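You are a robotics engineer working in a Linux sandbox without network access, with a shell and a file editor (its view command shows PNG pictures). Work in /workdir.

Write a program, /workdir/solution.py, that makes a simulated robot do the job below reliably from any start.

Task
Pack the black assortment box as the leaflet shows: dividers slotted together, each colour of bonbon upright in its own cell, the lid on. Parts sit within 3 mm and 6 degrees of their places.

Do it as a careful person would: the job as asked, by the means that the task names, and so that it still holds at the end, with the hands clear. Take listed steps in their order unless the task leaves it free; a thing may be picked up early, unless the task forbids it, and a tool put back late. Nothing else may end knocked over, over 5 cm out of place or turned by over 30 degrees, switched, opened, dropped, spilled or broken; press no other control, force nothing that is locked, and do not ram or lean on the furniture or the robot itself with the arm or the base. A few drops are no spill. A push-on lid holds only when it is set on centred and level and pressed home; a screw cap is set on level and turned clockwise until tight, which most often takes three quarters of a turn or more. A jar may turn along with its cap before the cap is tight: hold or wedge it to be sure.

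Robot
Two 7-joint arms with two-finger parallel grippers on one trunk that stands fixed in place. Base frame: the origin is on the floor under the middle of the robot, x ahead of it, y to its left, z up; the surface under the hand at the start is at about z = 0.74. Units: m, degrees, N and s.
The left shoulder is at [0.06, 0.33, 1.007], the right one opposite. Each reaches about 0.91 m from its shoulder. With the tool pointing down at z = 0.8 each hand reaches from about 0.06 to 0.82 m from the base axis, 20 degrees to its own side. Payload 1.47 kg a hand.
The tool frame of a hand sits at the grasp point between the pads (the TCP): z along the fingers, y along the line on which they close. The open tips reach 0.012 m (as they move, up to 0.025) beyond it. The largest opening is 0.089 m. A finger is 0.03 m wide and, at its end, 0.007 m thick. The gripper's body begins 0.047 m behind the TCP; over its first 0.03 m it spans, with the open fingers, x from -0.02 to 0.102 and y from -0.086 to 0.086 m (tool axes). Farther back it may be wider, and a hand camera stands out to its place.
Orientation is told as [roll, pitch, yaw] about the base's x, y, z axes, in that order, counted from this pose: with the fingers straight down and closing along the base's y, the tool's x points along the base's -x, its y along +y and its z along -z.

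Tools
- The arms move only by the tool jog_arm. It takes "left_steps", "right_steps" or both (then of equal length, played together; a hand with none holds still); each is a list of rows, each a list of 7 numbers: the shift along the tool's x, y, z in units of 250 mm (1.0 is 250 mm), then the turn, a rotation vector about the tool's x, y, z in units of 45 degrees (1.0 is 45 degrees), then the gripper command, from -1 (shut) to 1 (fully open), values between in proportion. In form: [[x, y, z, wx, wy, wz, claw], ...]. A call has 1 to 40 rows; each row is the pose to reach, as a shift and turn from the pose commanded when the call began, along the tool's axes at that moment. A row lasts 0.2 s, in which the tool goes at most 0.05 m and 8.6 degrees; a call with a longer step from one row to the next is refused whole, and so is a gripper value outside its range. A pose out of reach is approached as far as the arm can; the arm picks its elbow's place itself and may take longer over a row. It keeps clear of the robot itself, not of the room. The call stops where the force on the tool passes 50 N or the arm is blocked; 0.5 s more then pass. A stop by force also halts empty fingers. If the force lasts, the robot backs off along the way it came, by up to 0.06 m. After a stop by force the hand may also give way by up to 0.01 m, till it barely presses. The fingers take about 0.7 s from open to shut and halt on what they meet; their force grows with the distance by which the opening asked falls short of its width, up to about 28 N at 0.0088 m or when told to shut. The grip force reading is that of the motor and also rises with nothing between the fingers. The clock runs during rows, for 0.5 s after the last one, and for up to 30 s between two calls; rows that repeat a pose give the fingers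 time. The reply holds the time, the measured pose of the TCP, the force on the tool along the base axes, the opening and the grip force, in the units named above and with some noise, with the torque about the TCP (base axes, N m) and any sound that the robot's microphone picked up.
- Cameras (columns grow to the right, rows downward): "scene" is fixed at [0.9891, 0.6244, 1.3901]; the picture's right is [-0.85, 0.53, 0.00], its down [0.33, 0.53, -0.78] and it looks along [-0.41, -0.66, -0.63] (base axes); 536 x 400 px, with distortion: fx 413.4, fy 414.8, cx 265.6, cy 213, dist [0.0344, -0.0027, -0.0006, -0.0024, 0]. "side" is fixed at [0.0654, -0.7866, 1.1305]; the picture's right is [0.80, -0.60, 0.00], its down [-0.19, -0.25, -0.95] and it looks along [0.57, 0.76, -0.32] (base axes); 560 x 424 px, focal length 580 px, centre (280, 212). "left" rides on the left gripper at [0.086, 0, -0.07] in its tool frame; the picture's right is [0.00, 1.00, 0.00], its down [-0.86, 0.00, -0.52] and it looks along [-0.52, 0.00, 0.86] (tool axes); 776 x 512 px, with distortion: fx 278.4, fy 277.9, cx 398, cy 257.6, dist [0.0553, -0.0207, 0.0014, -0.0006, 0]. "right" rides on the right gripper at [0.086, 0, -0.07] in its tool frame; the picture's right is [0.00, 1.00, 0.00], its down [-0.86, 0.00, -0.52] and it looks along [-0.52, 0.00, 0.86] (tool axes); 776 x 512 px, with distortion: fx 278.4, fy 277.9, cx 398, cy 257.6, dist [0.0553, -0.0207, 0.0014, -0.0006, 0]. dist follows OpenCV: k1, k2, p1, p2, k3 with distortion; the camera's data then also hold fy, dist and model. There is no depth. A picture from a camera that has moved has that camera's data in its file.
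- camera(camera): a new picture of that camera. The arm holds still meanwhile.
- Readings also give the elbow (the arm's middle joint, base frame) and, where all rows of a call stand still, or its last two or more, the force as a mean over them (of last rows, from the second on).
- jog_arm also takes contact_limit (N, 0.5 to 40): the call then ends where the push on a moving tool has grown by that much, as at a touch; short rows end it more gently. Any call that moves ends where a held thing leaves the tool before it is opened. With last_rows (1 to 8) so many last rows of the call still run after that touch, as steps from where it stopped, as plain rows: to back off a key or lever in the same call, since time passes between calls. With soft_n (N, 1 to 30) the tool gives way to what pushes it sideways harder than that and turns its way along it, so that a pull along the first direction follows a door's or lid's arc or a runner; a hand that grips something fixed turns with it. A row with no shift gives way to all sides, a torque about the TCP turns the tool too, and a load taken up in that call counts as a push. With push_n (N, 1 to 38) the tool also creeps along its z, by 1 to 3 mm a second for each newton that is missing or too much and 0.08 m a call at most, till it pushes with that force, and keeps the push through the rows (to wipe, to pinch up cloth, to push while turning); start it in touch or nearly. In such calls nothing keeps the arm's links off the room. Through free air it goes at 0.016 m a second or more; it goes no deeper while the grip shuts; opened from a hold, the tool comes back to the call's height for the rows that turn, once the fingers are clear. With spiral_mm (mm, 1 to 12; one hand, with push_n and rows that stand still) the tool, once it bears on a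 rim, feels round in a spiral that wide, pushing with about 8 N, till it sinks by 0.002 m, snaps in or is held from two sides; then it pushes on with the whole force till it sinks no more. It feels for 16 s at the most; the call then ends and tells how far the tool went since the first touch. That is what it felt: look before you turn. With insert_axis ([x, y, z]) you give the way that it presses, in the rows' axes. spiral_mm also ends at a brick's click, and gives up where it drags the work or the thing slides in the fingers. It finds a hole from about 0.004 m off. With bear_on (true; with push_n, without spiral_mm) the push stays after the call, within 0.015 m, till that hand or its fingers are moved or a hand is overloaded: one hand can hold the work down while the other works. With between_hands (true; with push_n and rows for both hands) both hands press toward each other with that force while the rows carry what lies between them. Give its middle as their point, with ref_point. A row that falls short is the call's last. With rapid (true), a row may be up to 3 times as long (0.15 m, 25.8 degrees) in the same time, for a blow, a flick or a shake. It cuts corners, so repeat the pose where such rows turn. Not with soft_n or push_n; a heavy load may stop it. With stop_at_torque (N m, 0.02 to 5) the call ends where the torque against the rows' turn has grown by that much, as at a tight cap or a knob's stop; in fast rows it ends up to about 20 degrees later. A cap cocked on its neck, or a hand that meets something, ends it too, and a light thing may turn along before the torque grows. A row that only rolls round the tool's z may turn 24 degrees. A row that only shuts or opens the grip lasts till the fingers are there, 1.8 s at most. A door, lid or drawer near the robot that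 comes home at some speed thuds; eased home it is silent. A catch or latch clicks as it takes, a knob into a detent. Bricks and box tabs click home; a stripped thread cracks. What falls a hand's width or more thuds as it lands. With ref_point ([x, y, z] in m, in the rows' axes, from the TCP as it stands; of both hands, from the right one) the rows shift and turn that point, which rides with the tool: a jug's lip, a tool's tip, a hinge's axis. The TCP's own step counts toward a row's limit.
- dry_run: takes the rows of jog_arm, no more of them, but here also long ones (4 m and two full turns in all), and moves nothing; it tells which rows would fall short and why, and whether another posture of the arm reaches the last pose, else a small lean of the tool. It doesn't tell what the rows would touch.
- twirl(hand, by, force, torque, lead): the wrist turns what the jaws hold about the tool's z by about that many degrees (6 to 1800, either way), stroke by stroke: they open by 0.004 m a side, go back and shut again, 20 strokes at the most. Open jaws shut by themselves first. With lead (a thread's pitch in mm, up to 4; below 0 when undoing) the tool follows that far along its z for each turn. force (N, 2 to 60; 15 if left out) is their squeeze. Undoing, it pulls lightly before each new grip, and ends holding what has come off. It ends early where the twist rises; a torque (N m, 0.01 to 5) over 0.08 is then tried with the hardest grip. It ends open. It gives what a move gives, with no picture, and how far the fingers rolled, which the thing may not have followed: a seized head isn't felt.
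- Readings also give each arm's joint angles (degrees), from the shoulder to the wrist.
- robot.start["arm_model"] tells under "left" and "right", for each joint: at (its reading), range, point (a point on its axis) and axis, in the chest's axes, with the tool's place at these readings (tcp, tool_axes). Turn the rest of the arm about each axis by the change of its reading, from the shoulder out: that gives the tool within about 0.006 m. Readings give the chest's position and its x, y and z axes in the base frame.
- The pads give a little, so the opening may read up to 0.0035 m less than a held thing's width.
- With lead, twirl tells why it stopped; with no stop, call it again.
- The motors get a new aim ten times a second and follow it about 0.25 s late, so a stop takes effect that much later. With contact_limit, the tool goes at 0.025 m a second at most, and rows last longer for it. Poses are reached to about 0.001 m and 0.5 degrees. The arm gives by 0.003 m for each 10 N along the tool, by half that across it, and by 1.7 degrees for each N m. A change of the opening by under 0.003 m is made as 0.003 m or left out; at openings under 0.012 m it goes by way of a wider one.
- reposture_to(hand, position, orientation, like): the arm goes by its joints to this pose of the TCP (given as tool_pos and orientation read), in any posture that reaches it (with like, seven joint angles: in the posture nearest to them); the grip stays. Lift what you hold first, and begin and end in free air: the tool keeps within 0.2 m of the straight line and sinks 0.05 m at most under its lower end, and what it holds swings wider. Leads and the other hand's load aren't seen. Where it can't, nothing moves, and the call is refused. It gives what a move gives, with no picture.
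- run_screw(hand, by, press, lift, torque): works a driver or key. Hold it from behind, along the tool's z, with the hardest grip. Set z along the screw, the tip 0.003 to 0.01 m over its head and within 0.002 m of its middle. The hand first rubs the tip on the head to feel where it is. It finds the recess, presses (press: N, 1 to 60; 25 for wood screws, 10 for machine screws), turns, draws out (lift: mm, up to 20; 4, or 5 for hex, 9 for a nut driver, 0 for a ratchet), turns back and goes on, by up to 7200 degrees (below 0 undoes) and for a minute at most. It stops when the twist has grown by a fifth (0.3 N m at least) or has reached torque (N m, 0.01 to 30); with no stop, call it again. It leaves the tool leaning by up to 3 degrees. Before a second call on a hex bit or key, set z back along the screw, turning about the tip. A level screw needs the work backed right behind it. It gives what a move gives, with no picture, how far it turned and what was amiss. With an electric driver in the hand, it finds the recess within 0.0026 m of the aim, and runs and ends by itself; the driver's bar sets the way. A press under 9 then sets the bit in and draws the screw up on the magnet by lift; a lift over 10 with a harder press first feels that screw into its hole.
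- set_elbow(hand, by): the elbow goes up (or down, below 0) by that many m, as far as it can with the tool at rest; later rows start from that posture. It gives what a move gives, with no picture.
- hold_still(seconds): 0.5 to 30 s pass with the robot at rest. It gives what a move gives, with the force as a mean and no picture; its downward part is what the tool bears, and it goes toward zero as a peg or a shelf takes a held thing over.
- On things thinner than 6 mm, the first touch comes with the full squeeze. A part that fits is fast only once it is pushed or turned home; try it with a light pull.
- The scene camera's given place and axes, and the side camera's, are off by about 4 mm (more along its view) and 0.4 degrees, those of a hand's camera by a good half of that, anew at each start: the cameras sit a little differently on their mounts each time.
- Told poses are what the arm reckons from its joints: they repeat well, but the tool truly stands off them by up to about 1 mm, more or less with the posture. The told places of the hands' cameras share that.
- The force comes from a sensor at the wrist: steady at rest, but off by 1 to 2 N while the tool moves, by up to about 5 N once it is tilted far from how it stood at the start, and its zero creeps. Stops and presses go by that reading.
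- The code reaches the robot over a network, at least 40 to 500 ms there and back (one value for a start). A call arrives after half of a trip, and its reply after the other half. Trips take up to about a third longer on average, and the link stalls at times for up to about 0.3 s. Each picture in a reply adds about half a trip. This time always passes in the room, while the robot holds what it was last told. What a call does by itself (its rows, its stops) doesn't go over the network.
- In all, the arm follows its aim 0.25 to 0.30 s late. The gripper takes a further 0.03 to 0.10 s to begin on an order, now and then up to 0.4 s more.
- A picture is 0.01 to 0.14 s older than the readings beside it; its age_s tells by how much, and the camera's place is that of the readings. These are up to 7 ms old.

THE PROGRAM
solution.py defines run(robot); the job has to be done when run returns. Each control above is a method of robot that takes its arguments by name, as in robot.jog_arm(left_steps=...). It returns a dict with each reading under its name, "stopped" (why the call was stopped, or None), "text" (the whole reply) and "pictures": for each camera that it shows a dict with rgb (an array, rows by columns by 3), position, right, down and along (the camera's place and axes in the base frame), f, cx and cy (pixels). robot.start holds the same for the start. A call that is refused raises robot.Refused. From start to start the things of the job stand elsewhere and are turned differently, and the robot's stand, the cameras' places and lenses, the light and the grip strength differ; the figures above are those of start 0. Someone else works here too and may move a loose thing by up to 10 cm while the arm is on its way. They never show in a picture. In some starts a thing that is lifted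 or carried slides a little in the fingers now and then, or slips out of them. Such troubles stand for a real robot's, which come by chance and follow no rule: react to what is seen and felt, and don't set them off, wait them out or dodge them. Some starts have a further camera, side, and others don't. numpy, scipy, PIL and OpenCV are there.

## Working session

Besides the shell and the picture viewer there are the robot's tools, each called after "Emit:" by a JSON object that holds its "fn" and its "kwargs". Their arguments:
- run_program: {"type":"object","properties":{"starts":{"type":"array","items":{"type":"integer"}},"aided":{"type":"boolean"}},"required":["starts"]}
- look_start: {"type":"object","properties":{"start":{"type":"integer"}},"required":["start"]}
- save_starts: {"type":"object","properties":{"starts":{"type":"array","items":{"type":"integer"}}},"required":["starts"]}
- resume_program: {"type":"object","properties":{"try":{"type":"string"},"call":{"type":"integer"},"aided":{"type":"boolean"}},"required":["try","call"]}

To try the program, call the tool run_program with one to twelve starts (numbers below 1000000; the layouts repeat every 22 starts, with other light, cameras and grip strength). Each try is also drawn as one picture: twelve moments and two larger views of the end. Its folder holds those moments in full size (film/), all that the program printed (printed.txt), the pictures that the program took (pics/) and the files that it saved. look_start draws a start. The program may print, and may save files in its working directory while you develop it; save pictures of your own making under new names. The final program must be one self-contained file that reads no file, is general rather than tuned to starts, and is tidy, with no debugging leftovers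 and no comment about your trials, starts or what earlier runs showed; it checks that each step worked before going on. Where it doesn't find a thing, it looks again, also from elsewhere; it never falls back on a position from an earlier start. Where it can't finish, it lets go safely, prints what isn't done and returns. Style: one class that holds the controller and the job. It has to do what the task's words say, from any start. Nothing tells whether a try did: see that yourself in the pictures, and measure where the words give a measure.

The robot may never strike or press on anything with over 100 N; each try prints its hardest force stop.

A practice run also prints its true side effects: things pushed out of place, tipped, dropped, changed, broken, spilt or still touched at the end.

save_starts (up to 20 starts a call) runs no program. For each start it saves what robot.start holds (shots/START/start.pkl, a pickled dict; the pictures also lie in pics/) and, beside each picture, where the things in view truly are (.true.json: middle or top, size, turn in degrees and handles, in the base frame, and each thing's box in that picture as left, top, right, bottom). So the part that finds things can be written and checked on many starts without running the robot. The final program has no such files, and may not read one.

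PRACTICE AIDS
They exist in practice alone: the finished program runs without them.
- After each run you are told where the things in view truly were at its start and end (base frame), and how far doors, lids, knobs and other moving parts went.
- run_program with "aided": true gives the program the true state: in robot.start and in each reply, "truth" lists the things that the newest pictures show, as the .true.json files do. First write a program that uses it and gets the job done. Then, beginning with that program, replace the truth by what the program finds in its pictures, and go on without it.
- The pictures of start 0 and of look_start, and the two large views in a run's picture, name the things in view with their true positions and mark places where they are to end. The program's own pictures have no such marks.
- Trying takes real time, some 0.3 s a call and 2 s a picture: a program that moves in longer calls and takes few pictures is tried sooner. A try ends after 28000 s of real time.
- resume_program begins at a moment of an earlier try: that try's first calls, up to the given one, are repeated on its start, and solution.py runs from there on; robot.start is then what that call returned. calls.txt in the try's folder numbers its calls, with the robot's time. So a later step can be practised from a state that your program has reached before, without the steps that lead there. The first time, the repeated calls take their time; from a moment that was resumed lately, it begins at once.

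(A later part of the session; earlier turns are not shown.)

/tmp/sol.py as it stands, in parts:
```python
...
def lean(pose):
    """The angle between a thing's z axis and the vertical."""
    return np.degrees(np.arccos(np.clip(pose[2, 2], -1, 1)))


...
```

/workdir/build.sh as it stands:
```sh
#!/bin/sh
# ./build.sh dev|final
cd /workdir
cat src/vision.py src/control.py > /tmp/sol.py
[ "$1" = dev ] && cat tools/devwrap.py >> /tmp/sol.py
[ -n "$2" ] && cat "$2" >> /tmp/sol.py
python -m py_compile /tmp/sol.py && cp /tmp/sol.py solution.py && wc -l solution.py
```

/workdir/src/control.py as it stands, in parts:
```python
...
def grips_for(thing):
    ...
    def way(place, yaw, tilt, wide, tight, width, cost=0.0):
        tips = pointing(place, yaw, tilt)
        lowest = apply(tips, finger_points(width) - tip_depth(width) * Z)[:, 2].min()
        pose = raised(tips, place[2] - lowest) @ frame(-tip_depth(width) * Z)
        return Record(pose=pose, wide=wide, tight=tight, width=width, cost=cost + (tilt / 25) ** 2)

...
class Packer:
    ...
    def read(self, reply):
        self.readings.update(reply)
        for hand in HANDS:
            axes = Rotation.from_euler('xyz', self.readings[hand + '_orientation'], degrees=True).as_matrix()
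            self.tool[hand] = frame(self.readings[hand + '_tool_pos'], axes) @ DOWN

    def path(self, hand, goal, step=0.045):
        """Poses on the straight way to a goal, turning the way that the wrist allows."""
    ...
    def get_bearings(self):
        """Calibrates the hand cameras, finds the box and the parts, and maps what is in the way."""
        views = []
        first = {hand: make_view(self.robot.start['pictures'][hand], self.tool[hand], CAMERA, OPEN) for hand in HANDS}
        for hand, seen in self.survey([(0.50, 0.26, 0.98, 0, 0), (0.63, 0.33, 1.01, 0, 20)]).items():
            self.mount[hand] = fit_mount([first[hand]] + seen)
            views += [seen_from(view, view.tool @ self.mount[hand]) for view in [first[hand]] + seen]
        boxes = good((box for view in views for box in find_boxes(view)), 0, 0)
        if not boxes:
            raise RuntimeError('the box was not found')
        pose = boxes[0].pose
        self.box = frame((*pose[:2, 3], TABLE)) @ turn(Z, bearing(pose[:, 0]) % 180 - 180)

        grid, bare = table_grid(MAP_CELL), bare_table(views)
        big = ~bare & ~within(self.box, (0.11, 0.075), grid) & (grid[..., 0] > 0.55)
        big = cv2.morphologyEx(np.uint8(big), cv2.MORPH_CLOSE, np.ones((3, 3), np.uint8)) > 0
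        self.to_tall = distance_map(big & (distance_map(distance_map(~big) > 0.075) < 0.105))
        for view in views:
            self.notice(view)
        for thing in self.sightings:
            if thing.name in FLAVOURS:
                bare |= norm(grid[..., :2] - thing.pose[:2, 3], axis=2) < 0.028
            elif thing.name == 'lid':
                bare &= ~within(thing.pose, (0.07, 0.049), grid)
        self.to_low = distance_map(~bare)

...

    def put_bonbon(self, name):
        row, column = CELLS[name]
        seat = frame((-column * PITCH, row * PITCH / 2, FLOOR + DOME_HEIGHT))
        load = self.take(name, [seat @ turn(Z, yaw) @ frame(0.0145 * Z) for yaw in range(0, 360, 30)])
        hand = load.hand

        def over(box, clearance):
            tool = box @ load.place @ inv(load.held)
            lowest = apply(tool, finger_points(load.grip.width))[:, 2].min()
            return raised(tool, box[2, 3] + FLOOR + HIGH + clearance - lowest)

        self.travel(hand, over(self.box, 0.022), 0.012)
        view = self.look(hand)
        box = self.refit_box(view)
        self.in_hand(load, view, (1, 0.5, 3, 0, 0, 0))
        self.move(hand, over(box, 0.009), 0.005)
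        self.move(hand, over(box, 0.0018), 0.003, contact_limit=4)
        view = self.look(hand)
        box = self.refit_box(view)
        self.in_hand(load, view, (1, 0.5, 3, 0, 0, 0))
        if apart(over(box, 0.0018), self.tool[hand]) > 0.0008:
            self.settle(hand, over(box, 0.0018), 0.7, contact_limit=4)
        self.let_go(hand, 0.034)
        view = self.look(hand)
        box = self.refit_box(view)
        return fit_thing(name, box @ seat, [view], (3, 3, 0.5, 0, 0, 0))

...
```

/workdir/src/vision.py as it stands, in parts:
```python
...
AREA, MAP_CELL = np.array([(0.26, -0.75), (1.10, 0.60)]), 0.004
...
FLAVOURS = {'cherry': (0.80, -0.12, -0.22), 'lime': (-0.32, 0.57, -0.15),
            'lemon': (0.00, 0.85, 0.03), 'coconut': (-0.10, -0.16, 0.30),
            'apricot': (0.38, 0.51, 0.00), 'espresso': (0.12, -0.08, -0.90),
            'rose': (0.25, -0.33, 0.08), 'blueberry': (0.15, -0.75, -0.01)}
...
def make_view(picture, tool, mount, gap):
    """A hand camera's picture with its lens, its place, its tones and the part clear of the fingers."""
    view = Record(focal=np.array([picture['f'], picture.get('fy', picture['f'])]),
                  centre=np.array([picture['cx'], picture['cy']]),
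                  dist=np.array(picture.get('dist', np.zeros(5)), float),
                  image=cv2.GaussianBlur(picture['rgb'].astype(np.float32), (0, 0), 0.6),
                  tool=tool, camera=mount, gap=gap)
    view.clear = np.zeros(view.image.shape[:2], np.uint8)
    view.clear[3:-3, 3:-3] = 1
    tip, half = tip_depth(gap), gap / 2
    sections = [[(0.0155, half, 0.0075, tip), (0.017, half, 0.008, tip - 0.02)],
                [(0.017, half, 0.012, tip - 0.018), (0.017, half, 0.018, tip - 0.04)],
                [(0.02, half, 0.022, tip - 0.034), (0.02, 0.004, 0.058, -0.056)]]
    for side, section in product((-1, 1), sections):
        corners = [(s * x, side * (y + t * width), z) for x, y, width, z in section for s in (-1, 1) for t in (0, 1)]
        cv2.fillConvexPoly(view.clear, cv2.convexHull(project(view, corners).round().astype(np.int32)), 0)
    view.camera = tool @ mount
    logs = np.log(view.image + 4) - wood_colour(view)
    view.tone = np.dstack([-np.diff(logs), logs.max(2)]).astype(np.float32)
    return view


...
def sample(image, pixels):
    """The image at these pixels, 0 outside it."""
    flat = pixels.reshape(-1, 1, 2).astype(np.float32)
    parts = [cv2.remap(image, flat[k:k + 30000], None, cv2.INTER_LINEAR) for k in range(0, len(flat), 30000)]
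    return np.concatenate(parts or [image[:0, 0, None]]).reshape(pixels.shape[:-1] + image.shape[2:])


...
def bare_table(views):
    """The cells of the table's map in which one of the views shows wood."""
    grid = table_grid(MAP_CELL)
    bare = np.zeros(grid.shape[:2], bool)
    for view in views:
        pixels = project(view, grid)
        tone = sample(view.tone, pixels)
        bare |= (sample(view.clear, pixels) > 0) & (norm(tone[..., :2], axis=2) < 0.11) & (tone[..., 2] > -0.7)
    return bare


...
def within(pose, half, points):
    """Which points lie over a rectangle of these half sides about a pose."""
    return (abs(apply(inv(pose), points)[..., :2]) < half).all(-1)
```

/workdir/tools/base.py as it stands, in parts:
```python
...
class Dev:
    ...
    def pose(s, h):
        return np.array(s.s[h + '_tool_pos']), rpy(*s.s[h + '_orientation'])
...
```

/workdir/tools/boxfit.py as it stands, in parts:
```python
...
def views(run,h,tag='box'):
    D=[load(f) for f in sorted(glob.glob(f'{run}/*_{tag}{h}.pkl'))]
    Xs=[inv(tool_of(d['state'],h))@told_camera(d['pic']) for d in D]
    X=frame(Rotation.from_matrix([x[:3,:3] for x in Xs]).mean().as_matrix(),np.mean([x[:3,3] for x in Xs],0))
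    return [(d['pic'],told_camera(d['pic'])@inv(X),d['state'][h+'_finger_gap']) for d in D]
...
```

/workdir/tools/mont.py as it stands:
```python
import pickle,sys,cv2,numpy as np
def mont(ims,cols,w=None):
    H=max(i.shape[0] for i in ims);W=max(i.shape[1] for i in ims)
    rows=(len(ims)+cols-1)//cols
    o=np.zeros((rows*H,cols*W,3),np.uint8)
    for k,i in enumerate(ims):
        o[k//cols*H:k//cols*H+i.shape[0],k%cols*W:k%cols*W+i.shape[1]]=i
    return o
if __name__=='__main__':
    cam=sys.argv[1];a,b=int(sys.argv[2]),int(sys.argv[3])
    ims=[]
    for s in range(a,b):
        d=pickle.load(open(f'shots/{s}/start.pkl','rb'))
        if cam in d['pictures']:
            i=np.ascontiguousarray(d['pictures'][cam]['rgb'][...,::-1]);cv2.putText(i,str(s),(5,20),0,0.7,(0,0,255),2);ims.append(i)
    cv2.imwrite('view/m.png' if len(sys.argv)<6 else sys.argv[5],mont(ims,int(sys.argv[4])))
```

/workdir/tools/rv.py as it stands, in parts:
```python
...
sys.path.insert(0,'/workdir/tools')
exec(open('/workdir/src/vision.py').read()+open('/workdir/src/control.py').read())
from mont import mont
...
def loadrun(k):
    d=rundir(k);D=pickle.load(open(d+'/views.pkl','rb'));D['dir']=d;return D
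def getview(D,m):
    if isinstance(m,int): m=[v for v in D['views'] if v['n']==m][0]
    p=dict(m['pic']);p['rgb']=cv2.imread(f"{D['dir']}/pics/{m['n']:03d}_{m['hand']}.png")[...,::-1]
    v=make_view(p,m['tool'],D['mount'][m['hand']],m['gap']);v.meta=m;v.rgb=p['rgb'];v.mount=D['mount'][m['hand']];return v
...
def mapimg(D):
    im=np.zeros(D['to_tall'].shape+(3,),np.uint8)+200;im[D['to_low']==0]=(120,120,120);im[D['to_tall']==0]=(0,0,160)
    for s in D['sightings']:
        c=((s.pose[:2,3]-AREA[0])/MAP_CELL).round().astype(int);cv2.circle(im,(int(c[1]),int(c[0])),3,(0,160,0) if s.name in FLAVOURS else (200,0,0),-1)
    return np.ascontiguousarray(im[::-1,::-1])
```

```bash
cd /workdir && python - <<'EOF'
s=open('tools/rv.py').read()
s=s.replace("D['dir']=d;return D","D['dir']=d\n    fs=[f for f in sorted(glob.glob(d+'/pics/*.png'),key=lambda f:int(os.path.basename(f).split('_')[0])) if not os.path.basename(f).startswith('000')]\n    for m,f in zip(D['views'][::-1],fs[::-1]): m['file']=f\n    return D")
s=s.replace('''f"{D['dir']}/pics/{m['n']:03d}_{m['hand']}.png"''',"m['file']")
open('tools/rv.py','w').write(s)
s=open('src/control.py').read()
s=s.replace("cost=cost + (tilt / 25) ** 2","cost=cost + abs(tilt) / 30")
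open('src/control.py','w').write(s)
EOF
./build.sh dev; python - <<'EOF'
import sys; sys.path.insert(0,'/workdir/tools')
from rv import *
D=loadrun(9);ims=[]
for m in D['views']:
    v=getview(D,m);i=v.rgb[...,::-1].copy();i[cv2.morphologyEx(v.clear,cv2.MORPH_GRADIENT,np.ones((2,2),np.uint8))>0]=(0,255,0);ims.append(cv2.resize(i,(582,384)))
ims.append(cv2.resize(mapimg(D),(582,384)))
cv2.imwrite('view/a.png',mont(ims,3))
for s in D['sightings']:print(s.name,s.pose[:3,3],round(s.votes,1),round(lean(s.pose)))
EOF
```

```text
974 solution.py
short divider [0.5964 0.2008 0.744 ] 3.4 0
short divider [0.5562 0.2021 0.7438] 2.5 0
long divider [0.6364 0.2    0.743 ] 1.9 0
lid [0.7458 0.2612 0.7398] 2.2 0
coconut [ 0.9721 -0.2061  0.7541] 0.2 56
coconut [ 0.4629 -0.3833  0.7562] 3.0 0
apricot [ 0.5453 -0.0538  0.7524] 4.7 0
cherry [ 0.7847 -0.1343  0.7526] 1.6 0
rose [ 0.5372 -0.2255  0.7564] 2.8 0
lime [ 0.5226 -0.2958  0.7575] 3.0 0
lemon [0.4323 0.0406 0.7524] 3.4 0
espresso [ 0.607  -0.4419  0.7536] 4.0 0
blueberry [ 0.6031 -0.2736  0.7657] 2.4 0
coconut [ 0.5398 -0.3481  0.7588] 0.2 26
```

View /workdir/view/a.png

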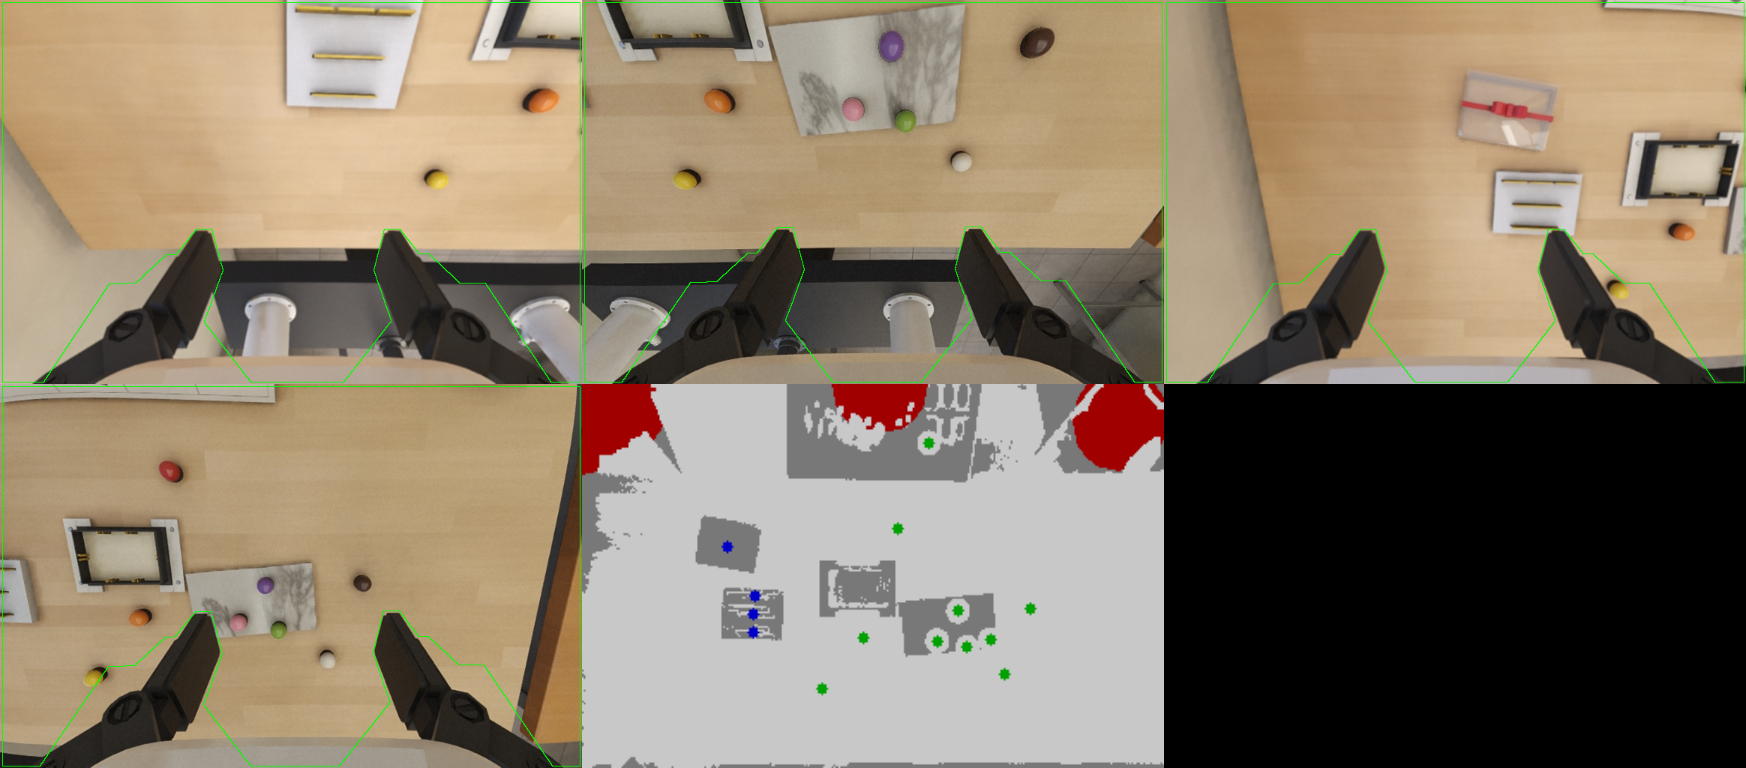

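```bash
cd /workdir && python - <<'EOF'
s=open('src/control.py').read()
s=s.replace('''        big = ~bare & ~within(self.box, (0.11, 0.075), grid) & (grid[..., 0] > 0.55)
        big = cv2.morphologyEx(np.uint8(big), cv2.MORPH_CLOSE, np.ones((3, 3), np.uint8)) > 0
''','''        big = ~bare & ~within(self.box, (0.11, 0.075), grid) & (grid[..., 0] > 0.55)
''')
s=s.replace("(0.63, 0.33, 1.01, 0, 20)","(0.64, 0.31, 1.01, 0, 26)")
s=s.replace('''            if thing.name in FLAVOURS:
                bare |=''','''            if thing.name in FLAVOURS and thing.votes > 0.5:
                bare |=''')
open('src/control.py','w').write(s)
s=open('src/vision.py').read()
s=s.replace('''        bare |= (sample(view.clear, pixels) > 0) & (norm(tone[..., :2], axis=2) < 0.11) & (tone[..., 2] > -0.7)
    return bare
''','''        wood = (sample(view.clear, pixels) > 0) & (norm(tone[..., :2], axis=2) < 0.11) & (tone[..., 2] > -0.7)
        _, labels, sizes, _ = cv2.connectedComponentsWithStats(
            cv2.morphologyEx(np.uint8(wood), cv2.MORPH_OPEN, np.ones((3, 3), np.uint8)), connectivity=4)
        bare |= (labels > 0) & (sizes[labels, cv2.CC_STAT_AREA] * MAP_CELL ** 2 > 0.008)
    return bare
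''')
s=s.replace('''    view.clear[3:-3, 3:-3] = 1
''','''    view.clear[3:int(view.centre[1] + 0.7 * view.focal[1]), 3:-3] = 1
''')
s=s.replace("[(0.02, half, 0.022, tip - 0.034), (0.02, 0.004, 0.058, -0.056)]]","[(0.014, half, 0.02, tip - 0.038), (0.018, 0.004, 0.052, -0.056)]]")
open('src/vision.py','w').write(s)
EOF
./build.sh dev
```

```text
976 solution.py
```

Emit:
{"fn": "run_program", "kwargs": {"starts": [0], "aided": true}}

```text
start 0: the program ran to its end; ended at 349 s after 234 calls; force stops 0; side effects: none; picture: runs/010_start0/film.png
truly, at the start (base frame, m): long divider middle [0.636, 0.201, 0.755], turned -92.0 degrees; short divider middle [0.556, 0.203, 0.755], turned -92.0 degrees; short divider middle [0.596, 0.202, 0.755], turned -92.0 degrees; lemon bonbon middle [0.432, 0.042, 0.753], turned 23.0 degrees; espresso bonbon middle [0.606, -0.443, 0.753], turned -84.0 degrees; cherry bonbon middle [0.786, -0.134, 0.753], turned -52.0 degrees; apricot bonbon middle [0.546, -0.053, 0.753], turned -141.0 degrees; coconut bonbon middle [0.462, -0.385, 0.753], turned -57.0 degrees; lime bonbon middle [0.523, -0.296, 0.761], turned -30.0 degrees; clear gift lid middle [0.745, 0.262, 0.766], turned -100.0 degrees; rose bonbon middle [0.538, -0.226, 0.761], turned -85.0 degrees; marble slab middle [0.572, -0.251, 0.744], turned -85.0 degrees; blueberry bonbon middle [0.605, -0.275, 0.761], turned -85.0 degrees; divider holder middle [0.596, 0.202, 0.746], turned -92.0 degrees; assortment box middle [0.653, -0.04, 0.751], turned -90.0 degrees
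truly, at the end (base frame, m): long divider middle [0.654, -0.04, 0.757], turned -90.0 degrees; short divider middle [0.654, -0.061, 0.757], turned 0.0 degrees; short divider middle [0.653, -0.019, 0.757], turned 0.0 degrees; lemon bonbon middle [0.674, -0.081, 0.759], turned -64.0 degrees; espresso bonbon middle [0.632, -0.082, 0.759], turned -150.0 degrees; cherry bonbon middle [0.673, 0.004, 0.759], turned -53.0 degrees; apricot bonbon middle [0.633, -0.041, 0.759], turned 7.0 degrees; coconut bonbon middle [0.632, 0.001, 0.759], turned 120.0 degrees; lime bonbon middle [0.675, -0.041, 0.759], turned 118.0 degrees; clear gift lid middle [0.653, -0.04, 0.772], turned 90.0 degrees; rose bonbon middle [0.538, -0.226, 0.761], turned -85.0 degrees; blueberry bonbon middle [0.605, -0.275, 0.761], turned -85.0 degrees; marble slab middle [0.572, -0.251, 0.744], turned -85.0 degrees; divider holder middle [0.596, 0.202, 0.746], turned -92.0 degrees
```

```bash
cd /workdir; wc runs/010_start0/log.txt; head -90 runs/010_start0/log.txt | tail -82 | cut -c1-210
```

```text
  327  6250 38377 runs/010_start0/log.txt
   PLAN long divider [636 200 743] lean 0 left yaw 88 tilt 6 cost -0.07 room 0.225 twist -82 spare 0.138
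8 t15 put_divider/take/park/travel r [379.1 -459.3 980.0] e[-0.9 0.7 0.0][-0.2 -0.2 -0.0] F[-0.2 0.2 0.2] T[-0.02 -0.03 0.01] g88.7/0.1 q7 0
9 t16 put_divider/take/park/travel/settle/move r [380.8 -459.5 980.5] e[0.8 0.5 0.5][0.1 0.3 -0.0] F[-0.1 0.0 0.2] T[0.00 -0.02 0.00] g88.7/0.0 q7 -0
10 t19 put_divider/take/travel l [636.8 207.0 830.4] e[0.2 -0.7 0.6][-0.0 -0.2 0.0] F[0.2 0.2 -0.2] T[-0.03 0.03 0.00] g19.6/0.1 q7 -92
11 t20 put_divider/take/travel/settle/move l [636.6 207.0 827.6] e[-0.0 -0.7 -1.2][-0.0 -0.2 0.2] F[0.0 0.2 0.1] T[-0.03 0.00 0.00] g19.6/0.1 q7 -92
12 LOOK put_divider/take l
   FIT refine long divider [635.4 200.1 743.4] yaw 88.0 lean 0.0 d[-1.0 0.2 0.3][-0.0 -0.0 -0.2] 1.00/68 TRUE [636 201 755] foot 744 yaw -92 tilt 0
13 t22 put_divider/take/settle/move l [636.0 206.7 810.1] e[0.4 0.9 0.9][0.2 0.2 -0.0] F[0.1 0.1 0.1] T[-0.02 0.02 0.00] g19.6/0.1 q7 -92
14 t24 put_divider/take/move l [634.8 202.3 778.7] e[-0.7 -0.3 -0.7][-0.1 -0.1 -0.0] F[0.0 0.2 0.1] T[-0.03 0.01 0.00] g19.6/0.1 q7 -94
15 LOOK put_divider/take l
   FIT refine long divider [635.4 200.0 743.4] yaw 88.0 lean 0.0 d[0.0 -0.1 -0.0][0.0 0.0 -0.0] 1.00/136 TRUE [636 201 755] foot 744 yaw -92 tilt 0
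16 t25 put_divider/take/close_on/settle/move l [636.0 202.8 778.9] e[0.5 0.3 -0.4][-0.1 -0.1 -0.0] F[0.1 0.2 0.0] T[-0.04 0.02 0.00] g19.6/0.1 q7 -94
17 t27 put_divider/take/close_on/set_gap l [636.0 202.7 778.9] e[0.0 -0.1 0.0][0.0 -0.0 -0.0] F[0.0 0.2 0.1] T[-0.03 0.01 0.01] g2.5/24.6 q7 -94
18 t28 put_divider/take/move l [635.5 202.5 804.3] e[-0.5 -0.2 0.4][0.0 -0.0 -0.0] F[-0.1 0.2 -0.1] T[-0.02 0.00 0.00] g2.5/24.7 q7 -93
19 t29 put_divider/travel/move l [635.5 203.2 840.4] e[0.0 0.7 -0.3][0.1 0.1 -0.0] F[-0.1 0.1 -0.4] T[-0.02 -0.01 0.00] g2.5/24.8 q7 -92
20 t32 put_divider/travel l [653.4 -39.2 841.4] e[0.6 -1.3 0.7][-0.2 0.1 -0.3] F[-0.3 -0.2 -0.2] T[0.02 -0.03 0.00] g2.5/24.3 q7 -66
21 t33 put_divider/travel/settle/move l [653.7 -38.0 812.0] e[0.9 -0.1 0.3][-0.2 0.1 0.2] F[0.1 0.3 -0.2] T[-0.05 0.03 0.00] g2.5/24.3 q7 -66
22 LOOK put_divider l
   FIT refit_box box [652.5 -40.4 739.1] yaw -89.9 lean 0.0 d[-0.3 0.3 -0.9][0.0 -0.0 0.1] 0.94/121 TRUE [653 -40 751] foot 740 yaw -90 tilt 0
   FIT in_hand long divider [653.4 -40.8 776.5] yaw 90.2 lean 0.2 d[0.2 -0.2 -0.1][0.0 -0.0 0.0] 0.82/41 TRUE [654 -40 788] foot 777 yaw -90 tilt 0
23 t36 put_divider/move l [652.8 -36.8 804.4] e[0.3 0.8 -0.4][0.2 -0.2 0.1] F[0.0 0.2 0.0] T[-0.02 0.01 0.00] g2.5/24.4 q7 -66
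24 t37 put_divider/move l [651.9 -38.3 800.0] e[-0.6 -0.7 0.2][0.1 0.5 0.1] F[0.0 0.4 0.2] T[-0.04 0.01 0.00] g2.5/24.6 q7 -66
25 t39 put_divider/move l [652.4 -37.6 792.8] e[-0.1 0.0 0.0][0.3 -0.3 0.0] F[0.0 0.1 -0.1] T[-0.01 0.01 0.00] g2.5/24.1 q7 -66
26 t42 put_divider/move l [653.4 -37.5 781.0] e[1.0 0.1 2.2][-0.2 -0.1 0.0] F[-0.2 0.1 3.5] T[0.20 0.05 0.02] g2.5/24.5 q7 -66
27 LOOK put_divider l
28 t44 put_divider/let_go/set_gap l [653.1 -37.2 780.8] e[0.1 0.5 -0.3][0.1 0.1 -0.0] F[0.1 0.0 0.1] T[0.00 0.02 -0.01] g14.1/0.1 q7 -66
29 t46 put_divider/let_go/move l [653.3 -32.6 822.9] e[0.4 -0.0 -2.7][-0.0 0.0 0.0] F[0.1 0.4 0.1] T[-0.06 0.02 0.00] g14.1/0.1 q7 -66
30 LOOK put_divider l
   FIT refit_box box [652.8 -40.5 739.2] yaw -89.8 lean 0.0 d[0.3 -0.1 -0.8][0.0 -0.0 0.1] 0.93/124 TRUE [653 -40 751] foot 740 yaw -90 tilt 0
   FIT put_divider long divider [653.3 -39.4 745.2] yaw 90.2 lean 1.3 d[0.6 1.1 -0.2][-0.0 1.3 0.1] 1.00/68 TRUE [654 -40 757] foot 746 yaw -90 tilt 0
   PLAN short divider [596 201 744] lean 0 left yaw 88 tilt 0 cost -0.30 room 0.268 twist -80 spare 0.176
31 t47 put_divider/take/travel/move l [652.0 -32.9 829.7] e[-0.3 0.3 -0.2][0.1 0.1 0.0] F[0.1 0.3 0.0] T[-0.04 0.03 0.00] g19.9/0.1 q7 -66
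32 t49 put_divider/take/travel l [596.5 220.8 827.7] e[-0.5 0.5 -1.5][-0.3 -0.1 0.0] F[0.1 0.4 -0.1] T[-0.05 0.03 -0.02] g19.9/0.1 q7 -86
33 t50 put_divider/take/travel/settle/move l [598.3 220.5 830.0] e[1.3 0.2 0.8][-0.2 -0.1 0.0] F[0.0 -0.1 -0.1] T[0.00 0.01 -0.01] g19.9/0.0 q7 -86
34 LOOK put_divider/take l
   FIT refine short divider [595.6 200.8 743.7] yaw 88.0 lean 0.0 d[-0.8 -0.0 -0.3][-0.0 0.0 -0.2] 1.00/68 TRUE [596 202 755] foot 744 yaw -92 tilt 0
35 t52 put_divider/take/settle/move l [595.7 221.4 809.0] e[-0.6 1.1 0.1][0.4 0.1 0.3] F[0.0 0.1 0.3] T[-0.02 0.01 0.00] g19.9/0.1 q7 -86
36 t54 put_divider/take/move l [596.1 219.2 778.1] e[-0.2 -1.1 -0.8][0.0 0.0 -0.2] F[0.2 0.4 0.0] T[-0.05 0.03 0.01] g19.9/0.1 q7 -88
37 LOOK put_divider/take l
   FIT refine short divider [595.6 200.8 743.9] yaw 88.0 lean 0.0 d[-0.0 0.1 0.2][-0.0 0.0 -0.0] 0.99/134 TRUE [596 202 755] foot 744 yaw -92 tilt 0
38 t55 put_divider/take/close_on/settle/move l [596.4 219.7 779.5] e[0.1 -0.6 0.4][0.1 -0.0 -0.3] F[0.1 0.3 -0.1] T[-0.05 0.01 0.00] g19.9/0.1 q7 -87
39 t56 put_divider/take/close_on/set_gap l [596.4 219.7 779.5] e[0.0 0.0 0.0][-0.0 0.0 0.0] F[0.0 0.3 -0.1] T[-0.04 0.01 0.00] g2.5/24.5 q7 -87
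40 t58 put_divider/take/move l [596.4 219.5 804.7] e[0.0 -0.2 0.2][-0.0 -0.0 -0.0] F[0.0 0.2 0.1] T[-0.03 0.01 -0.01] g2.5/24.2 q7 -87
41 t59 put_divider/travel/move l [596.3 220.0 839.1] e[-0.1 0.5 -0.9][-0.0 -0.0 -0.0] F[0.1 0.0 -0.7] T[0.01 0.02 0.00] g2.5/24.8 q7 -86
42 t62 put_divider/travel l [635.1 -19.4 840.3] e[1.3 0.1 0.3][-0.0 0.1 0.1] F[0.2 0.3 -0.2] T[-0.04 0.04 -0.01] g2.5/24.7 q7 22
43 t64 put_divider/travel/settle/move l [634.4 -20.9 813.3] e[0.6 -1.4 1.5][-0.1 -0.0 0.0] F[-0.1 0.3 0.0] T[-0.04 -0.02 0.00] g2.5/24.5 q7 21
44 LOOK put_divider l
   FIT refit_box box [653.3 -40.1 739.8] yaw -89.8 lean 0.0 d[0.5 0.4 -0.2][-0.0 -0.0 -0.0] 0.96/153 TRUE [653 -40 751] foot 740 yaw -90 tilt 0
   FIT in_hand short divider [653.8 -20.7 778.2] yaw -179.7 lean 0.0 d[0.4 -0.1 -0.1][-0.0 -0.0 0.2] 0.81/34 TRUE [652 -21 789] foot 778 yaw 0 tilt 0
45 t67 put_divider/move l [634.2 -18.3 804.2] e[-0.1 0.9 -1.4][-0.1 0.1 0.0] F[0.1 0.2 0.0] T[-0.03 0.01 0.00] g2.5/24.7 q7 20
46 t68 put_divider/move l [633.4 -19.3 800.6] e[-0.9 -0.1 0.0][-0.1 0.1 0.0] F[0.2 0.2 0.0] T[-0.03 0.03 0.00] g2.5/23.6 q7 20
47 t70 put_divider/move l [634.8 -18.9 794.3] e[0.5 0.3 0.7][0.3 -0.2 0.0] F[0.2 0.1 0.3] T[-0.01 0.02 0.01] g2.5/24.6 q7 21
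48 t73 put_divider/move l [635.2 -18.7 781.0] e[0.4 0.2 0.7][-0.0 0.1 -0.0] F[-0.4 0.3 2.1] T[0.01 0.05 -0.01] g2.5/24.9 q7 20
49 LOOK put_divider l
50 t74 put_divider/let_go/set_gap l [635.1 -18.7 779.7] e[-0.4 0.2 -1.5][0.0 0.1 0.0] F[-0.1 0.3 0.1] T[-0.03 -0.02 0.00] g14.1/0.1 q7 20
51 t76 put_divider/let_go/move l [634.9 -18.5 825.7] e[-0.2 0.5 1.0][-0.1 -0.1 -0.0] F[0.2 0.3 0.1] T[-0.03 0.03 0.00] g14.1/0.1 q7 21
52 LOOK put_divider l
   FIT refit_box box [653.4 -40.2 739.5] yaw -89.7 lean 0.0 d[0.2 -0.1 -0.5][0.0 -0.0 0.1] 0.98/162 TRUE [653 -40 751] foot 740 yaw -90 tilt 0
   FIT put_divider short divider [652.4 -18.8 744.4] yaw -179.6 lean 2.7 d[-0.9 0.4 -1.3][0.0 2.7 0.2] 1.00/68 TRUE [653 -19 757] foot 746 yaw 0 tilt 0
   PLAN short divider [556 203 743] lean 0 left yaw 88 tilt 0 cost -0.25 room 0.308 twist -80 spare 0.217
53 t77 put_divider/take/travel/move l [634.5 -18.7 828.2] e[-0.8 0.2 -1.0][0.0 0.1 0.0] F[0.2 0.2 0.0] T[-0.03 0.02 -0.01] g19.9/0.1 q7 21
54 t81 put_divider/take/travel l [555.6 221.2 827.7] e[-0.6 -1.1 -1.4][-0.4 -0.4 -0.2] F[0.3 0.2 0.2] T[-0.04 0.05 0.00] g19.9/0.1 q7 -85
55 t82 put_divider/take/travel/settle/move l [556.6 223.4 829.0] e[0.4 1.1 0.9][0.0 0.3 0.5] F[0.1 0.2 0.2] T[-0.03 0.01 0.00] g19.9/0.1 q7 -85
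56 LOOK put_divider/take l
   FIT refine short divider [555.3 202.6 743.3] yaw 88.1 lean 0.0 d[-0.2 -0.2 0.4][-0.0 -0.0 0.0] 1.00/68 TRUE [556 203 755] foot 744 yaw -92 tilt 0
57 t83 put_divider/take/settle/move l [556.6 222.4 807.2] e[0.6 0.3 -1.3][0.3 -0.0 -0.1] F[-0.2 0.2 -0.1] T[-0.03 -0.03 0.00] g19.9/0.0 q7 -85
58 t85 put_divider/take/move l [556.1 221.7 778.7] e[0.1 -0.4 0.2][-0.1 -0.1 -0.1] F[0.1 0.3 0.1] T[-0.04 0.01 -0.01] g19.9/0.0 q7 -87
59 LOOK put_divider/take l
   FIT refine short divider [555.3 202.6 743.3] yaw 88.1 lean 0.0 d[-0.0 0.0 -0.0][0.0 0.0 0.1] 1.00/136 TRUE [556 203 755] foot 744 yaw -92 tilt 0
60 t87 put_divider/take/close_on/settle/move l [556.5 222.5 778.0] e[0.6 0.4 -0.5][-0.1 -0.1 -0.1] F[0.0 0.3 0.2] T[-0.05 0.00 -0.01] g19.9/0.1 q7 -87
61 t88 put_divider/take/close_on/set_gap l [556.5 222.4 778.1] e[0.0 -0.1 0.1][-0.0 -0.0 0.0] F[0.1 0.3 0.2] T[-0.04 0.01 0.00] g2.5/24.5 q7 -87
62 t90 put_divider/take/move l [556.3 222.7 804.2] e[-0.2 0.3 1.1][-0.0 -0.0 0.0] F[0.1 0.3 0.0] T[-0.03 0.01 0.00] g2.5/24.3 q7 -86
63 t90 put_divider/travel/move l [556.6 223.1 839.6] e[0.3 0.4 -0.4][-0.0 -0.1 0.0] F[-0.1 0.3 0.0] T[-0.05 -0.01 -0.01] g2.5/24.2 q7 -84
64 t94 put_divider/travel l [635.2 -60.9 839.3] e[1.5 0.4 -0.7][-0.0 0.1 0.2] F[0.4 0.4 0.0] T[-0.05 0.05 0.00] g2.5/24.5 q7 27
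65 t96 put_divider/travel/settle/move l [633.7 -62.7 812.1] e[-0.0 -1.4 1.1][-0.0 0.2 0.1] F[-0.1 0.2 0.1] T[-0.03 -0.01 0.00] g2.5/24.5 q7 26
66 LOOK put_divider l
   FIT refit_box box [653.5 -40.3 739.2] yaw -89.8 lean 0.0 d[0.1 -0.1 -0.8][-0.0 -0.0 -0.0] 0.94/152 TRUE [653 -40 751] foot 740 yaw -90 tilt 0
   FIT in_hand short divider [654.3 -62.6 777.1] yaw -179.5 lean 0.1 d[0.5 -0.1 0.1][-0.0 -0.0 0.1] 0.88/37 TRUE [653 -63 789] foot 778 yaw 0 tilt 0
67 t98 put_divider/move l [633.2 -60.8 802.9] e[-0.6 0.5 -1.3][-0.0 0.2 0.2] F[0.0 0.3 0.1] T[-0.04 0.00 0.00] g2.5/24.1 q7 26
68 t100 put_divider/move l [633.0 -60.6 799.5] e[-0.8 0.7 0.3][-0.3 -0.2 -0.3] F[-0.1 0.4 0.1] T[-0.04 0.00 0.00] g2.5/24.7 q7 26
69 t101 put_divider/move l [633.9 -61.7 792.2] e[0.1 -0.4 -0.0][0.5 0.0 0.1] F[0.2 0.3 0.1] T[-0.04 0.04 0.00] g2.5/24.2 q7 27
70 t104 put_divider/move l [634.4 -61.6 780.0] e[0.5 0.1 1.8][-0.1 -0.0 -0.0] F[-0.6 0.7 3.1] T[0.00 0.08 -0.01] g2.5/25.0 q7 26
```

```bash
cd /workdir
grep -n -A33 "PLAN cherry" runs/010_start0/log.txt | cut -c1-200 | sed 's/put_bonbon//'; grep -E "PLAN|FIT put_bonbon|close_on/set_gap" runs/010_start0/log.txt | tail -17 | cut -c1-170;  grep -A30 "PLAN lid" runs/010_start0/log.txt | cut -c1-200
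```

```text
97:   PLAN cherry [785 -134 752] lean 0 right yaw -165 tilt 16 cost 0.32 room 0.052 twist -0 spare 0.046
98-75 t109 /take/park/travel/move l [634.3 -61.9 828.3] e[0.1 -0.1 -0.8][0.0 0.2 -0.0] F[0.1 0.3 -0.1] T[-0.04 0.01 0.00] g14.1/0.0 q7 26
99-76 t114 /take/park/travel l [381.2 460.8 978.4] e[1.2 0.8 -1.6][-0.3 -0.1 0.2] F[0.1 0.2 -0.1] T[-0.04 0.02 0.00] g14.1/0.1 q7 2
100-77 t115 /take/park/travel/settle/move l [380.2 459.3 979.3] e[0.2 -0.7 -0.7][-0.3 -0.1 -0.4] F[0.0 0.3 0.1] T[-0.04 0.00 0.00] g14.1/0.0 q7 2
101-78 t120 /take/travel r [764.7 -139.3 830.0] e[-0.1 -0.1 1.0][0.1 0.1 -0.1] F[-0.1 0.4 0.3] T[-0.07 -0.01 -0.01] g44.5/0.0 q7 -14
102-79 t121 /take/travel/settle/move r [764.9 -139.4 824.0] e[0.1 -0.2 0.6][-0.1 -0.2 -0.1] F[0.3 0.3 1.0] T[-0.07 0.06 -0.02] g44.5/0.0 q7 -14
103-80 LOOK /take r
104-   FIT refine cherry [785.3 -133.3 750.4] yaw 0.0 lean 0.0 d[0.5 0.5 -1.7][0.0 -0.0 0.0] 0.86/32 TRUE [786 -134 753] foot 740 yaw -52 tilt 0
105-   FIT refine cherry [785.3 -133.3 750.3] yaw -0.0 lean 0.0 d[-0.3 -0.2 -1.2][0.0 -0.0 0.0] 0.86/32 TRUE [786 -134 753] foot 740 yaw -52 tilt 0
106-81 t123 /take/settle/move r [770.5 -135.7 801.3] e[-0.2 1.5 -1.0][0.1 0.1 0.4] F[0.1 0.3 0.4] T[-0.05 0.02 -0.01] g44.5/0.2 q7 -16
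107-82 t125 /take/move r [778.8 -135.2 774.4] e[0.2 -0.1 0.9][0.1 0.0 -0.1] F[0.0 0.6 0.6] T[-0.09 0.03 -0.01] g44.5/0.0 q7 -15
108-83 LOOK /take r
109-   FIT refine cherry [785.6 -133.1 751.9] yaw -0.0 lean 0.0 d[0.3 0.2 1.6][0.0 -0.0 -0.0] 0.93/76 TRUE [786 -134 753] foot 740 yaw -52 tilt 0
110-84 t126 /take/close_on/settle/move r [779.0 -134.3 774.9] e[0.0 0.6 -0.2][0.1 0.0 -0.1] F[0.1 0.3 0.5] T[-0.05 0.03 0.00] g44.5/0.0 q7 -15
111-85 t128 /take/close_on/set_gap r [779.0 -134.1 774.9] e[0.0 0.2 0.0][-0.0 0.0 -0.0] F[0.0 0.4 0.6] T[-0.06 0.03 -0.01] g27.6/4.6 q7 -15
112-86 t129 /take/move r [779.0 -134.4 800.1] e[0.0 -0.3 0.2][-0.0 0.0 -0.0] F[0.1 0.5 0.6] T[-0.09 0.03 -0.02] g27.6/3.9 q7 -14
113-87 t131 /travel/move r [777.5 -134.7 840.6] e[-1.5 -0.3 -1.7][0.0 0.0 0.0] F[0.1 0.3 0.4] T[-0.05 0.02 -0.01] g27.6/4.1 q7 -13
114-88 t133 /travel r [668.3 -0.4 841.8] e[0.5 -0.3 -0.5][-0.0 0.0 -0.3] F[0.7 0.8 1.1] T[-0.12 0.13 -0.02] g27.6/5.0 q7 -0
115-89 t134 /travel/settle/move r [668.7 0.9 817.6] e[0.9 1.0 1.2][0.1 -0.2 0.0] F[0.1 0.2 0.7] T[-0.04 0.05 -0.02] g27.6/3.8 q7 -1
116-90 LOOK  r
117-   FIT refit_box box [653.0 -39.8 739.3] yaw -89.8 lean 0.0 d[-0.4 0.6 -0.7][-0.0 0.0 -0.0] 0.93/112 TRUE [653 -40 751] foot 740 yaw -90 tilt 0
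118-   FIT in_hand cherry [673.8 1.7 792.1] yaw 0.3 lean 0.2 d[-1.0 -0.2 0.7][0.0 0.0 -0.0] 0.95/37 TRUE [674 1 794] foot 781 yaw -51 tilt 0
119-91 t136 /move r [668.1 0.9 804.7] e[0.7 0.4 2.0][-0.1 -0.0 0.0] F[-0.3 0.5 0.2] T[-0.08 -0.02 -0.03] g27.6/4.3 q7 -1
120-92 t138 /move r [667.0 0.5 795.9] e[-0.4 0.0 0.4][-0.1 -0.1 0.0] F[0.2 0.5 0.4] T[-0.07 0.06 -0.01] g27.6/3.8 q7 -2
121-93 LOOK  r
122-   FIT refit_box box [652.9 -39.3 739.3] yaw -89.7 lean 0.0 d[-0.0 0.5 -0.7][-0.0 0.0 0.0] 0.80/91 TRUE [653 -40 751] foot 740 yaw -90 tilt 0
123-   FIT in_hand cherry [673.3 2.0 772.3] yaw 0.3 lean 0.2 d[-0.7 -0.1 0.3][0.0 -0.0 0.0] 0.60/24 TRUE [674 1 774] foot 761 yaw -51 tilt 0
124-94 t140 /let_go/set_gap r [667.1 1.1 795.9] e[-0.3 0.7 0.1][0.3 0.1 0.1] F[-0.1 0.5 0.5] T[-0.09 -0.01 -0.02] g34.0/0.1 q7 -2
125-95 t141 /let_go/move r [654.5 -3.3 838.8] e[-0.6 -1.0 -0.3][0.0 0.0 0.0] F[-0.1 0.5 0.3] T[-0.07 0.01 -0.02] g34.0/0.1 q7 -1
126-96 LOOK  r
127-   FIT refit_box box [652.9 -39.6 739.0] yaw -89.8 lean 0.0 d[-0.0 -0.3 -1.0][-0.0 0.0 -0.0] 0.86/118 TRUE [653 -40 751] foot 740 yaw -90 tilt 0
128-   FIT  cherry [672.7 4.2 757.6] yaw -89.8 lean 0.0 d[-1.1 1.7 0.3][0.0 -0.0 0.0] 0.76/28 TRUE [674 4 759] foot 746 yaw -53 tilt 0
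129-   PLAN lime [522 -296 757] lean 0 right yaw 90 tilt 0 cost 1.07 room 0.320 twist -94 spare 0.261
130-97 t145 /take/travel r [521.9 -295.1 828.5] e[-0.5 0.7 -0.6][0.3 -0.0 -0.1] F[0.1 0.1 0.7] T[0.00 0.01 0.00] g44.1/0.0 q7 68
   FIT put_bonbon lime [674.1 -40.1 757.7] yaw -89.8 lean 0.0 d[0.2 -0.9 0.6][0.0 -0.0 0.0] 0.85/40 TRUE [675 -41 759] foot 746 yaw 118 tilt 0
   PLAN lemon [433 39 754] lean 0 right yaw -120 tilt 0 cost -0.32 room 0.408 twist 15 spare 0.200
121 t176 put_bonbon/take/close_on/set_gap r [432.0 42.3 774.6] e[0.5 -0.3 0.5][0.2 0.2 -0.2] F[0.0 0.5 1.0] T[-0.02 0.02 -0.01] g27.6/6.0 q7 -28
   FIT put_bonbon lemon [673.5 -80.6 757.8] yaw -89.8 lean 0.0 d[-0.2 1.0 0.4][0.0 -0.0 -0.0] 0.87/41 TRUE [674 -81 759] foot 746 yaw -64 tilt 0
   PLAN coconut [462 -385 755] lean 0 right yaw 90 tilt 0 cost -0.32 room 0.391 twist -82 spare 0.318
140 t202 put_bonbon/take/close_on/set_gap r [461.7 -385.6 775.1] e[0.7 1.1 0.1][-0.0 0.0 -0.0] F[0.0 0.2 0.5] T[-0.02 -0.01 0.02] g27.2/4.9 q7 54
   FIT put_bonbon coconut [631.7 1.8 757.6] yaw -89.7 lean 0.0 d[0.1 -0.7 0.4][-0.0 0.0 -0.0] 0.79/37 TRUE [632 1 759] foot 746 yaw 120 tilt 0
   PLAN apricot [545 -50 754] lean 0 right yaw -225 tilt 0 cost -0.35 room 0.276 twist -75 spare 0.165
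   PLAN apricot [546 -53 752] lean 0 right yaw -225 tilt 0 cost -0.35 room 0.272 twist -75 spare 0.166
   PLAN apricot [546 -54 753] lean 0 right yaw -225 tilt 0 cost -0.35 room 0.272 twist -75 spare 0.166
181 t269 put_bonbon/take/close_on/set_gap r [545.8 -52.1 774.4] e[0.0 -0.1 0.9][0.1 -0.1 -0.0] F[0.1 0.1 0.4] T[-0.02 0.01 0.00] g27.6/6.2 q7 104
   FIT put_bonbon apricot [632.5 -40.1 758.7] yaw -89.8 lean 0.0 d[0.4 -1.2 0.3][-0.0 -0.0 0.0] 0.65/32 TRUE [633 -41 759] foot 746 yaw 6 tilt 0
   PLAN espresso [603 -443 754] lean 0 right yaw -165 tilt 0 cost -0.37 room 0.235 twist 27 spare 0.169
200 t295 put_bonbon/take/close_on/set_gap r [608.0 -442.0 775.4] e[0.0 0.0 0.1][0.0 0.0 -0.5] F[0.0 0.1 0.8] T[-0.01 0.00 0.01] g27.2/5.7 q7 8
   FIT put_bonbon espresso [630.1 -80.9 758.2] yaw -89.7 lean 0.0 d[-1.6 -0.3 0.2][0.0 -0.0 -0.0] 0.66/23 TRUE [632 -82 759] foot 746 yaw -150 tilt 0
   PLAN lid [746 261 740] lean 0 left yaw -100 tilt 4 cost 0.03 room 0.157 twist 87 spare 0.035
220 t325 put_lid/take/close_on/set_gap l [745.3 261.4 801.9] e[-0.1 -0.1 -0.2][-0.0 -0.1 0.1] F[0.3 0.3 0.1] T[-0.04 0.04 -0.01] g18.1/27.2 q7 74
   PLAN lid [746 261 740] lean 0 left yaw -100 tilt 4 cost 0.03 room 0.157 twist 87 spare 0.035
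212 t314 put_lid/take/park/travel r [379.9 -460.6 978.8] e[-0.1 -0.6 -1.2][-0.1 -0.2 0.2] F[0.0 0.4 0.5] T[-0.05 -0.01 -0.01] g34.0/0.0 q7 19
213 t315 put_lid/take/park/travel/settle/move r [380.9 -459.5 980.1] e[0.9 0.5 0.1][-0.1 -0.2 0.1] F[-0.1 0.2 0.3] T[-0.02 -0.02 0.00] g34.0/0.0 q7 19
214 t318 put_lid/take/travel l [744.4 255.5 850.5] e[-0.4 -0.2 -1.3][0.3 0.5 -0.0] F[0.2 0.3 0.0] T[-0.07 0.02 -0.02] g42.0/0.0 q7 75
215 t319 put_lid/take/travel/settle/move l [744.8 255.5 852.1] e[-0.0 -0.2 0.3][-0.2 -0.3 0.0] F[0.0 0.5 0.0] T[-0.06 0.00 -0.01] g42.0/0.0 q7 74
216 LOOK put_lid/take l
   FIT refine lid [745.2 262.3 739.6] yaw 80.3 lean 0.0 d[-0.5 1.5 -0.0][-0.0 0.0 0.0] 1.00/66 TRUE [745 262 766] foot 740 yaw -100 tilt 0
217 t321 put_lid/take/settle/move l [744.5 258.1 831.6] e[-0.1 -0.5 -0.3][0.1 -0.0 -0.1] F[0.4 0.1 -0.4] T[-0.01 0.08 -0.01] g42.0/0.1 q7 74
218 t323 put_lid/take/move l [745.2 260.5 802.1] e[0.3 -0.1 0.2][0.1 -0.1 -0.1] F[0.2 0.1 0.1] T[-0.02 0.02 -0.01] g42.0/0.1 q7 74
219 LOOK put_lid/take l
   FIT refine lid [745.3 262.7 740.0] yaw 80.3 lean 0.0 d[0.1 0.3 0.4][-0.0 0.0 0.0] 0.97/128 TRUE [745 262 766] foot 740 yaw -100 tilt 0
220 t325 put_lid/take/close_on/set_gap l [745.3 261.4 801.9] e[-0.1 -0.1 -0.2][-0.0 -0.1 0.1] F[0.3 0.3 0.1] T[-0.04 0.04 -0.01] g18.1/27.2 q7 74
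221 t326 put_lid/take/move l [745.3 261.2 827.9] e[0.0 -0.2 1.0][0.0 -0.0 0.0] F[-0.3 0.5 -0.5] T[-0.05 -0.03 -0.03] g18.1/28.1 q7 74
222 t327 put_lid/travel/move l [745.5 261.2 868.7] e[0.2 0.0 0.2][-0.0 -0.1 -0.0] F[0.3 0.1 0.3] T[-0.03 0.04 -0.01] g18.1/27.6 q7 75
224 t334 put_lid/travel l [653.4 -36.6 868.7] e[0.9 0.7 0.2][-0.1 -0.0 0.1] F[0.0 0.4 -0.4] T[-0.05 0.02 0.00] g18.1/27.9 q7 -63
225 t335 put_lid/travel/settle/move l [652.0 -37.9 848.4] e[-0.5 -0.6 0.5][-0.2 0.1 0.1] F[0.0 0.5 -0.7] T[-0.07 0.00 0.00] g18.1/28.3 q7 -63
226 LOOK put_lid l
   FIT refit_box box [652.7 -41.2 739.1] yaw -89.6 lean 0.0 d[0.1 -2.7 -0.9][0.0 0.0 0.2] 0.55/79 TRUE [653 -40 751] foot 740 yaw -90 tilt 0
   FIT in_hand lid [651.8 -39.2 786.8] yaw -89.5 lean 0.8 d[-0.2 -0.0 -0.3][-0.0 -0.5 0.1] 0.86/56 TRUE [652 -38 812] foot 786 yaw 90 tilt 0
227 t337 put_lid/move l [652.9 -40.8 828.6] e[0.2 -0.8 -0.5][-0.2 -0.0 -0.0] F[0.0 0.3 -0.1] T[-0.05 0.01 0.00] g18.1/28.3 q7 -63
228 t340 put_lid/move l [652.9 -39.9 807.9] e[0.2 0.1 3.8][0.1 0.0 -0.0] F[-1.0 1.3 5.0] T[-0.04 0.25 -0.02] g18.1/27.7 q7 -63
229 LOOK put_lid l
230 t342 put_lid/let_go/set_gap l [652.8 -39.9 807.9] e[0.1 0.1 0.0][0.0 -0.1 0.0] F[0.2 0.3 -0.1] T[-0.04 0.03 -0.01] g42.0/0.1 q7 -63
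231 t344 put_lid/let_go/move l [652.5 -35.2 848.8] e[-0.2 1.5 -4.0][-0.0 0.0 0.1] F[0.0 0.3 -0.4] T[-0.04 0.01 0.00] g42.0/0.1 q7 -63
232 LOOK put_lid l
   FIT refit_box box [653.5 -40.3 739.1] yaw -90.5 lean 0.0 d[0.8 0.9 -0.9][0.0 0.0 -0.9] 0.34/53 TRUE [653 -40 751] foot 740 yaw -90 tilt 0
   FIT put_lid lid [652.7 -41.2 746.5] yaw -89.5 lean 0.8 d[0.0 0.0 0.5][0.0 -0.8 0.1] 1.00/66 TRUE [653 -40 772] foot 746 yaw 90 tilt 0
233 t348 park/travel l [382.4 460.6 982.9] e[2.4 0.6 2.9][-0.0 0.1 0.1] F[0.0 0.4 -0.1] T[-0.06 -0.01 0.00] g42.0/0.0 q7 -9
234 t349 park/travel/settle/move l [379.8 459.5 979.3] e[-0.2 -0.5 -0.7][0.1 0.2 -0.1] F[-0.1 0.3 0.0] T[-0.04 -0.01 -0.01] g42.0/0.0 q7 -8
```

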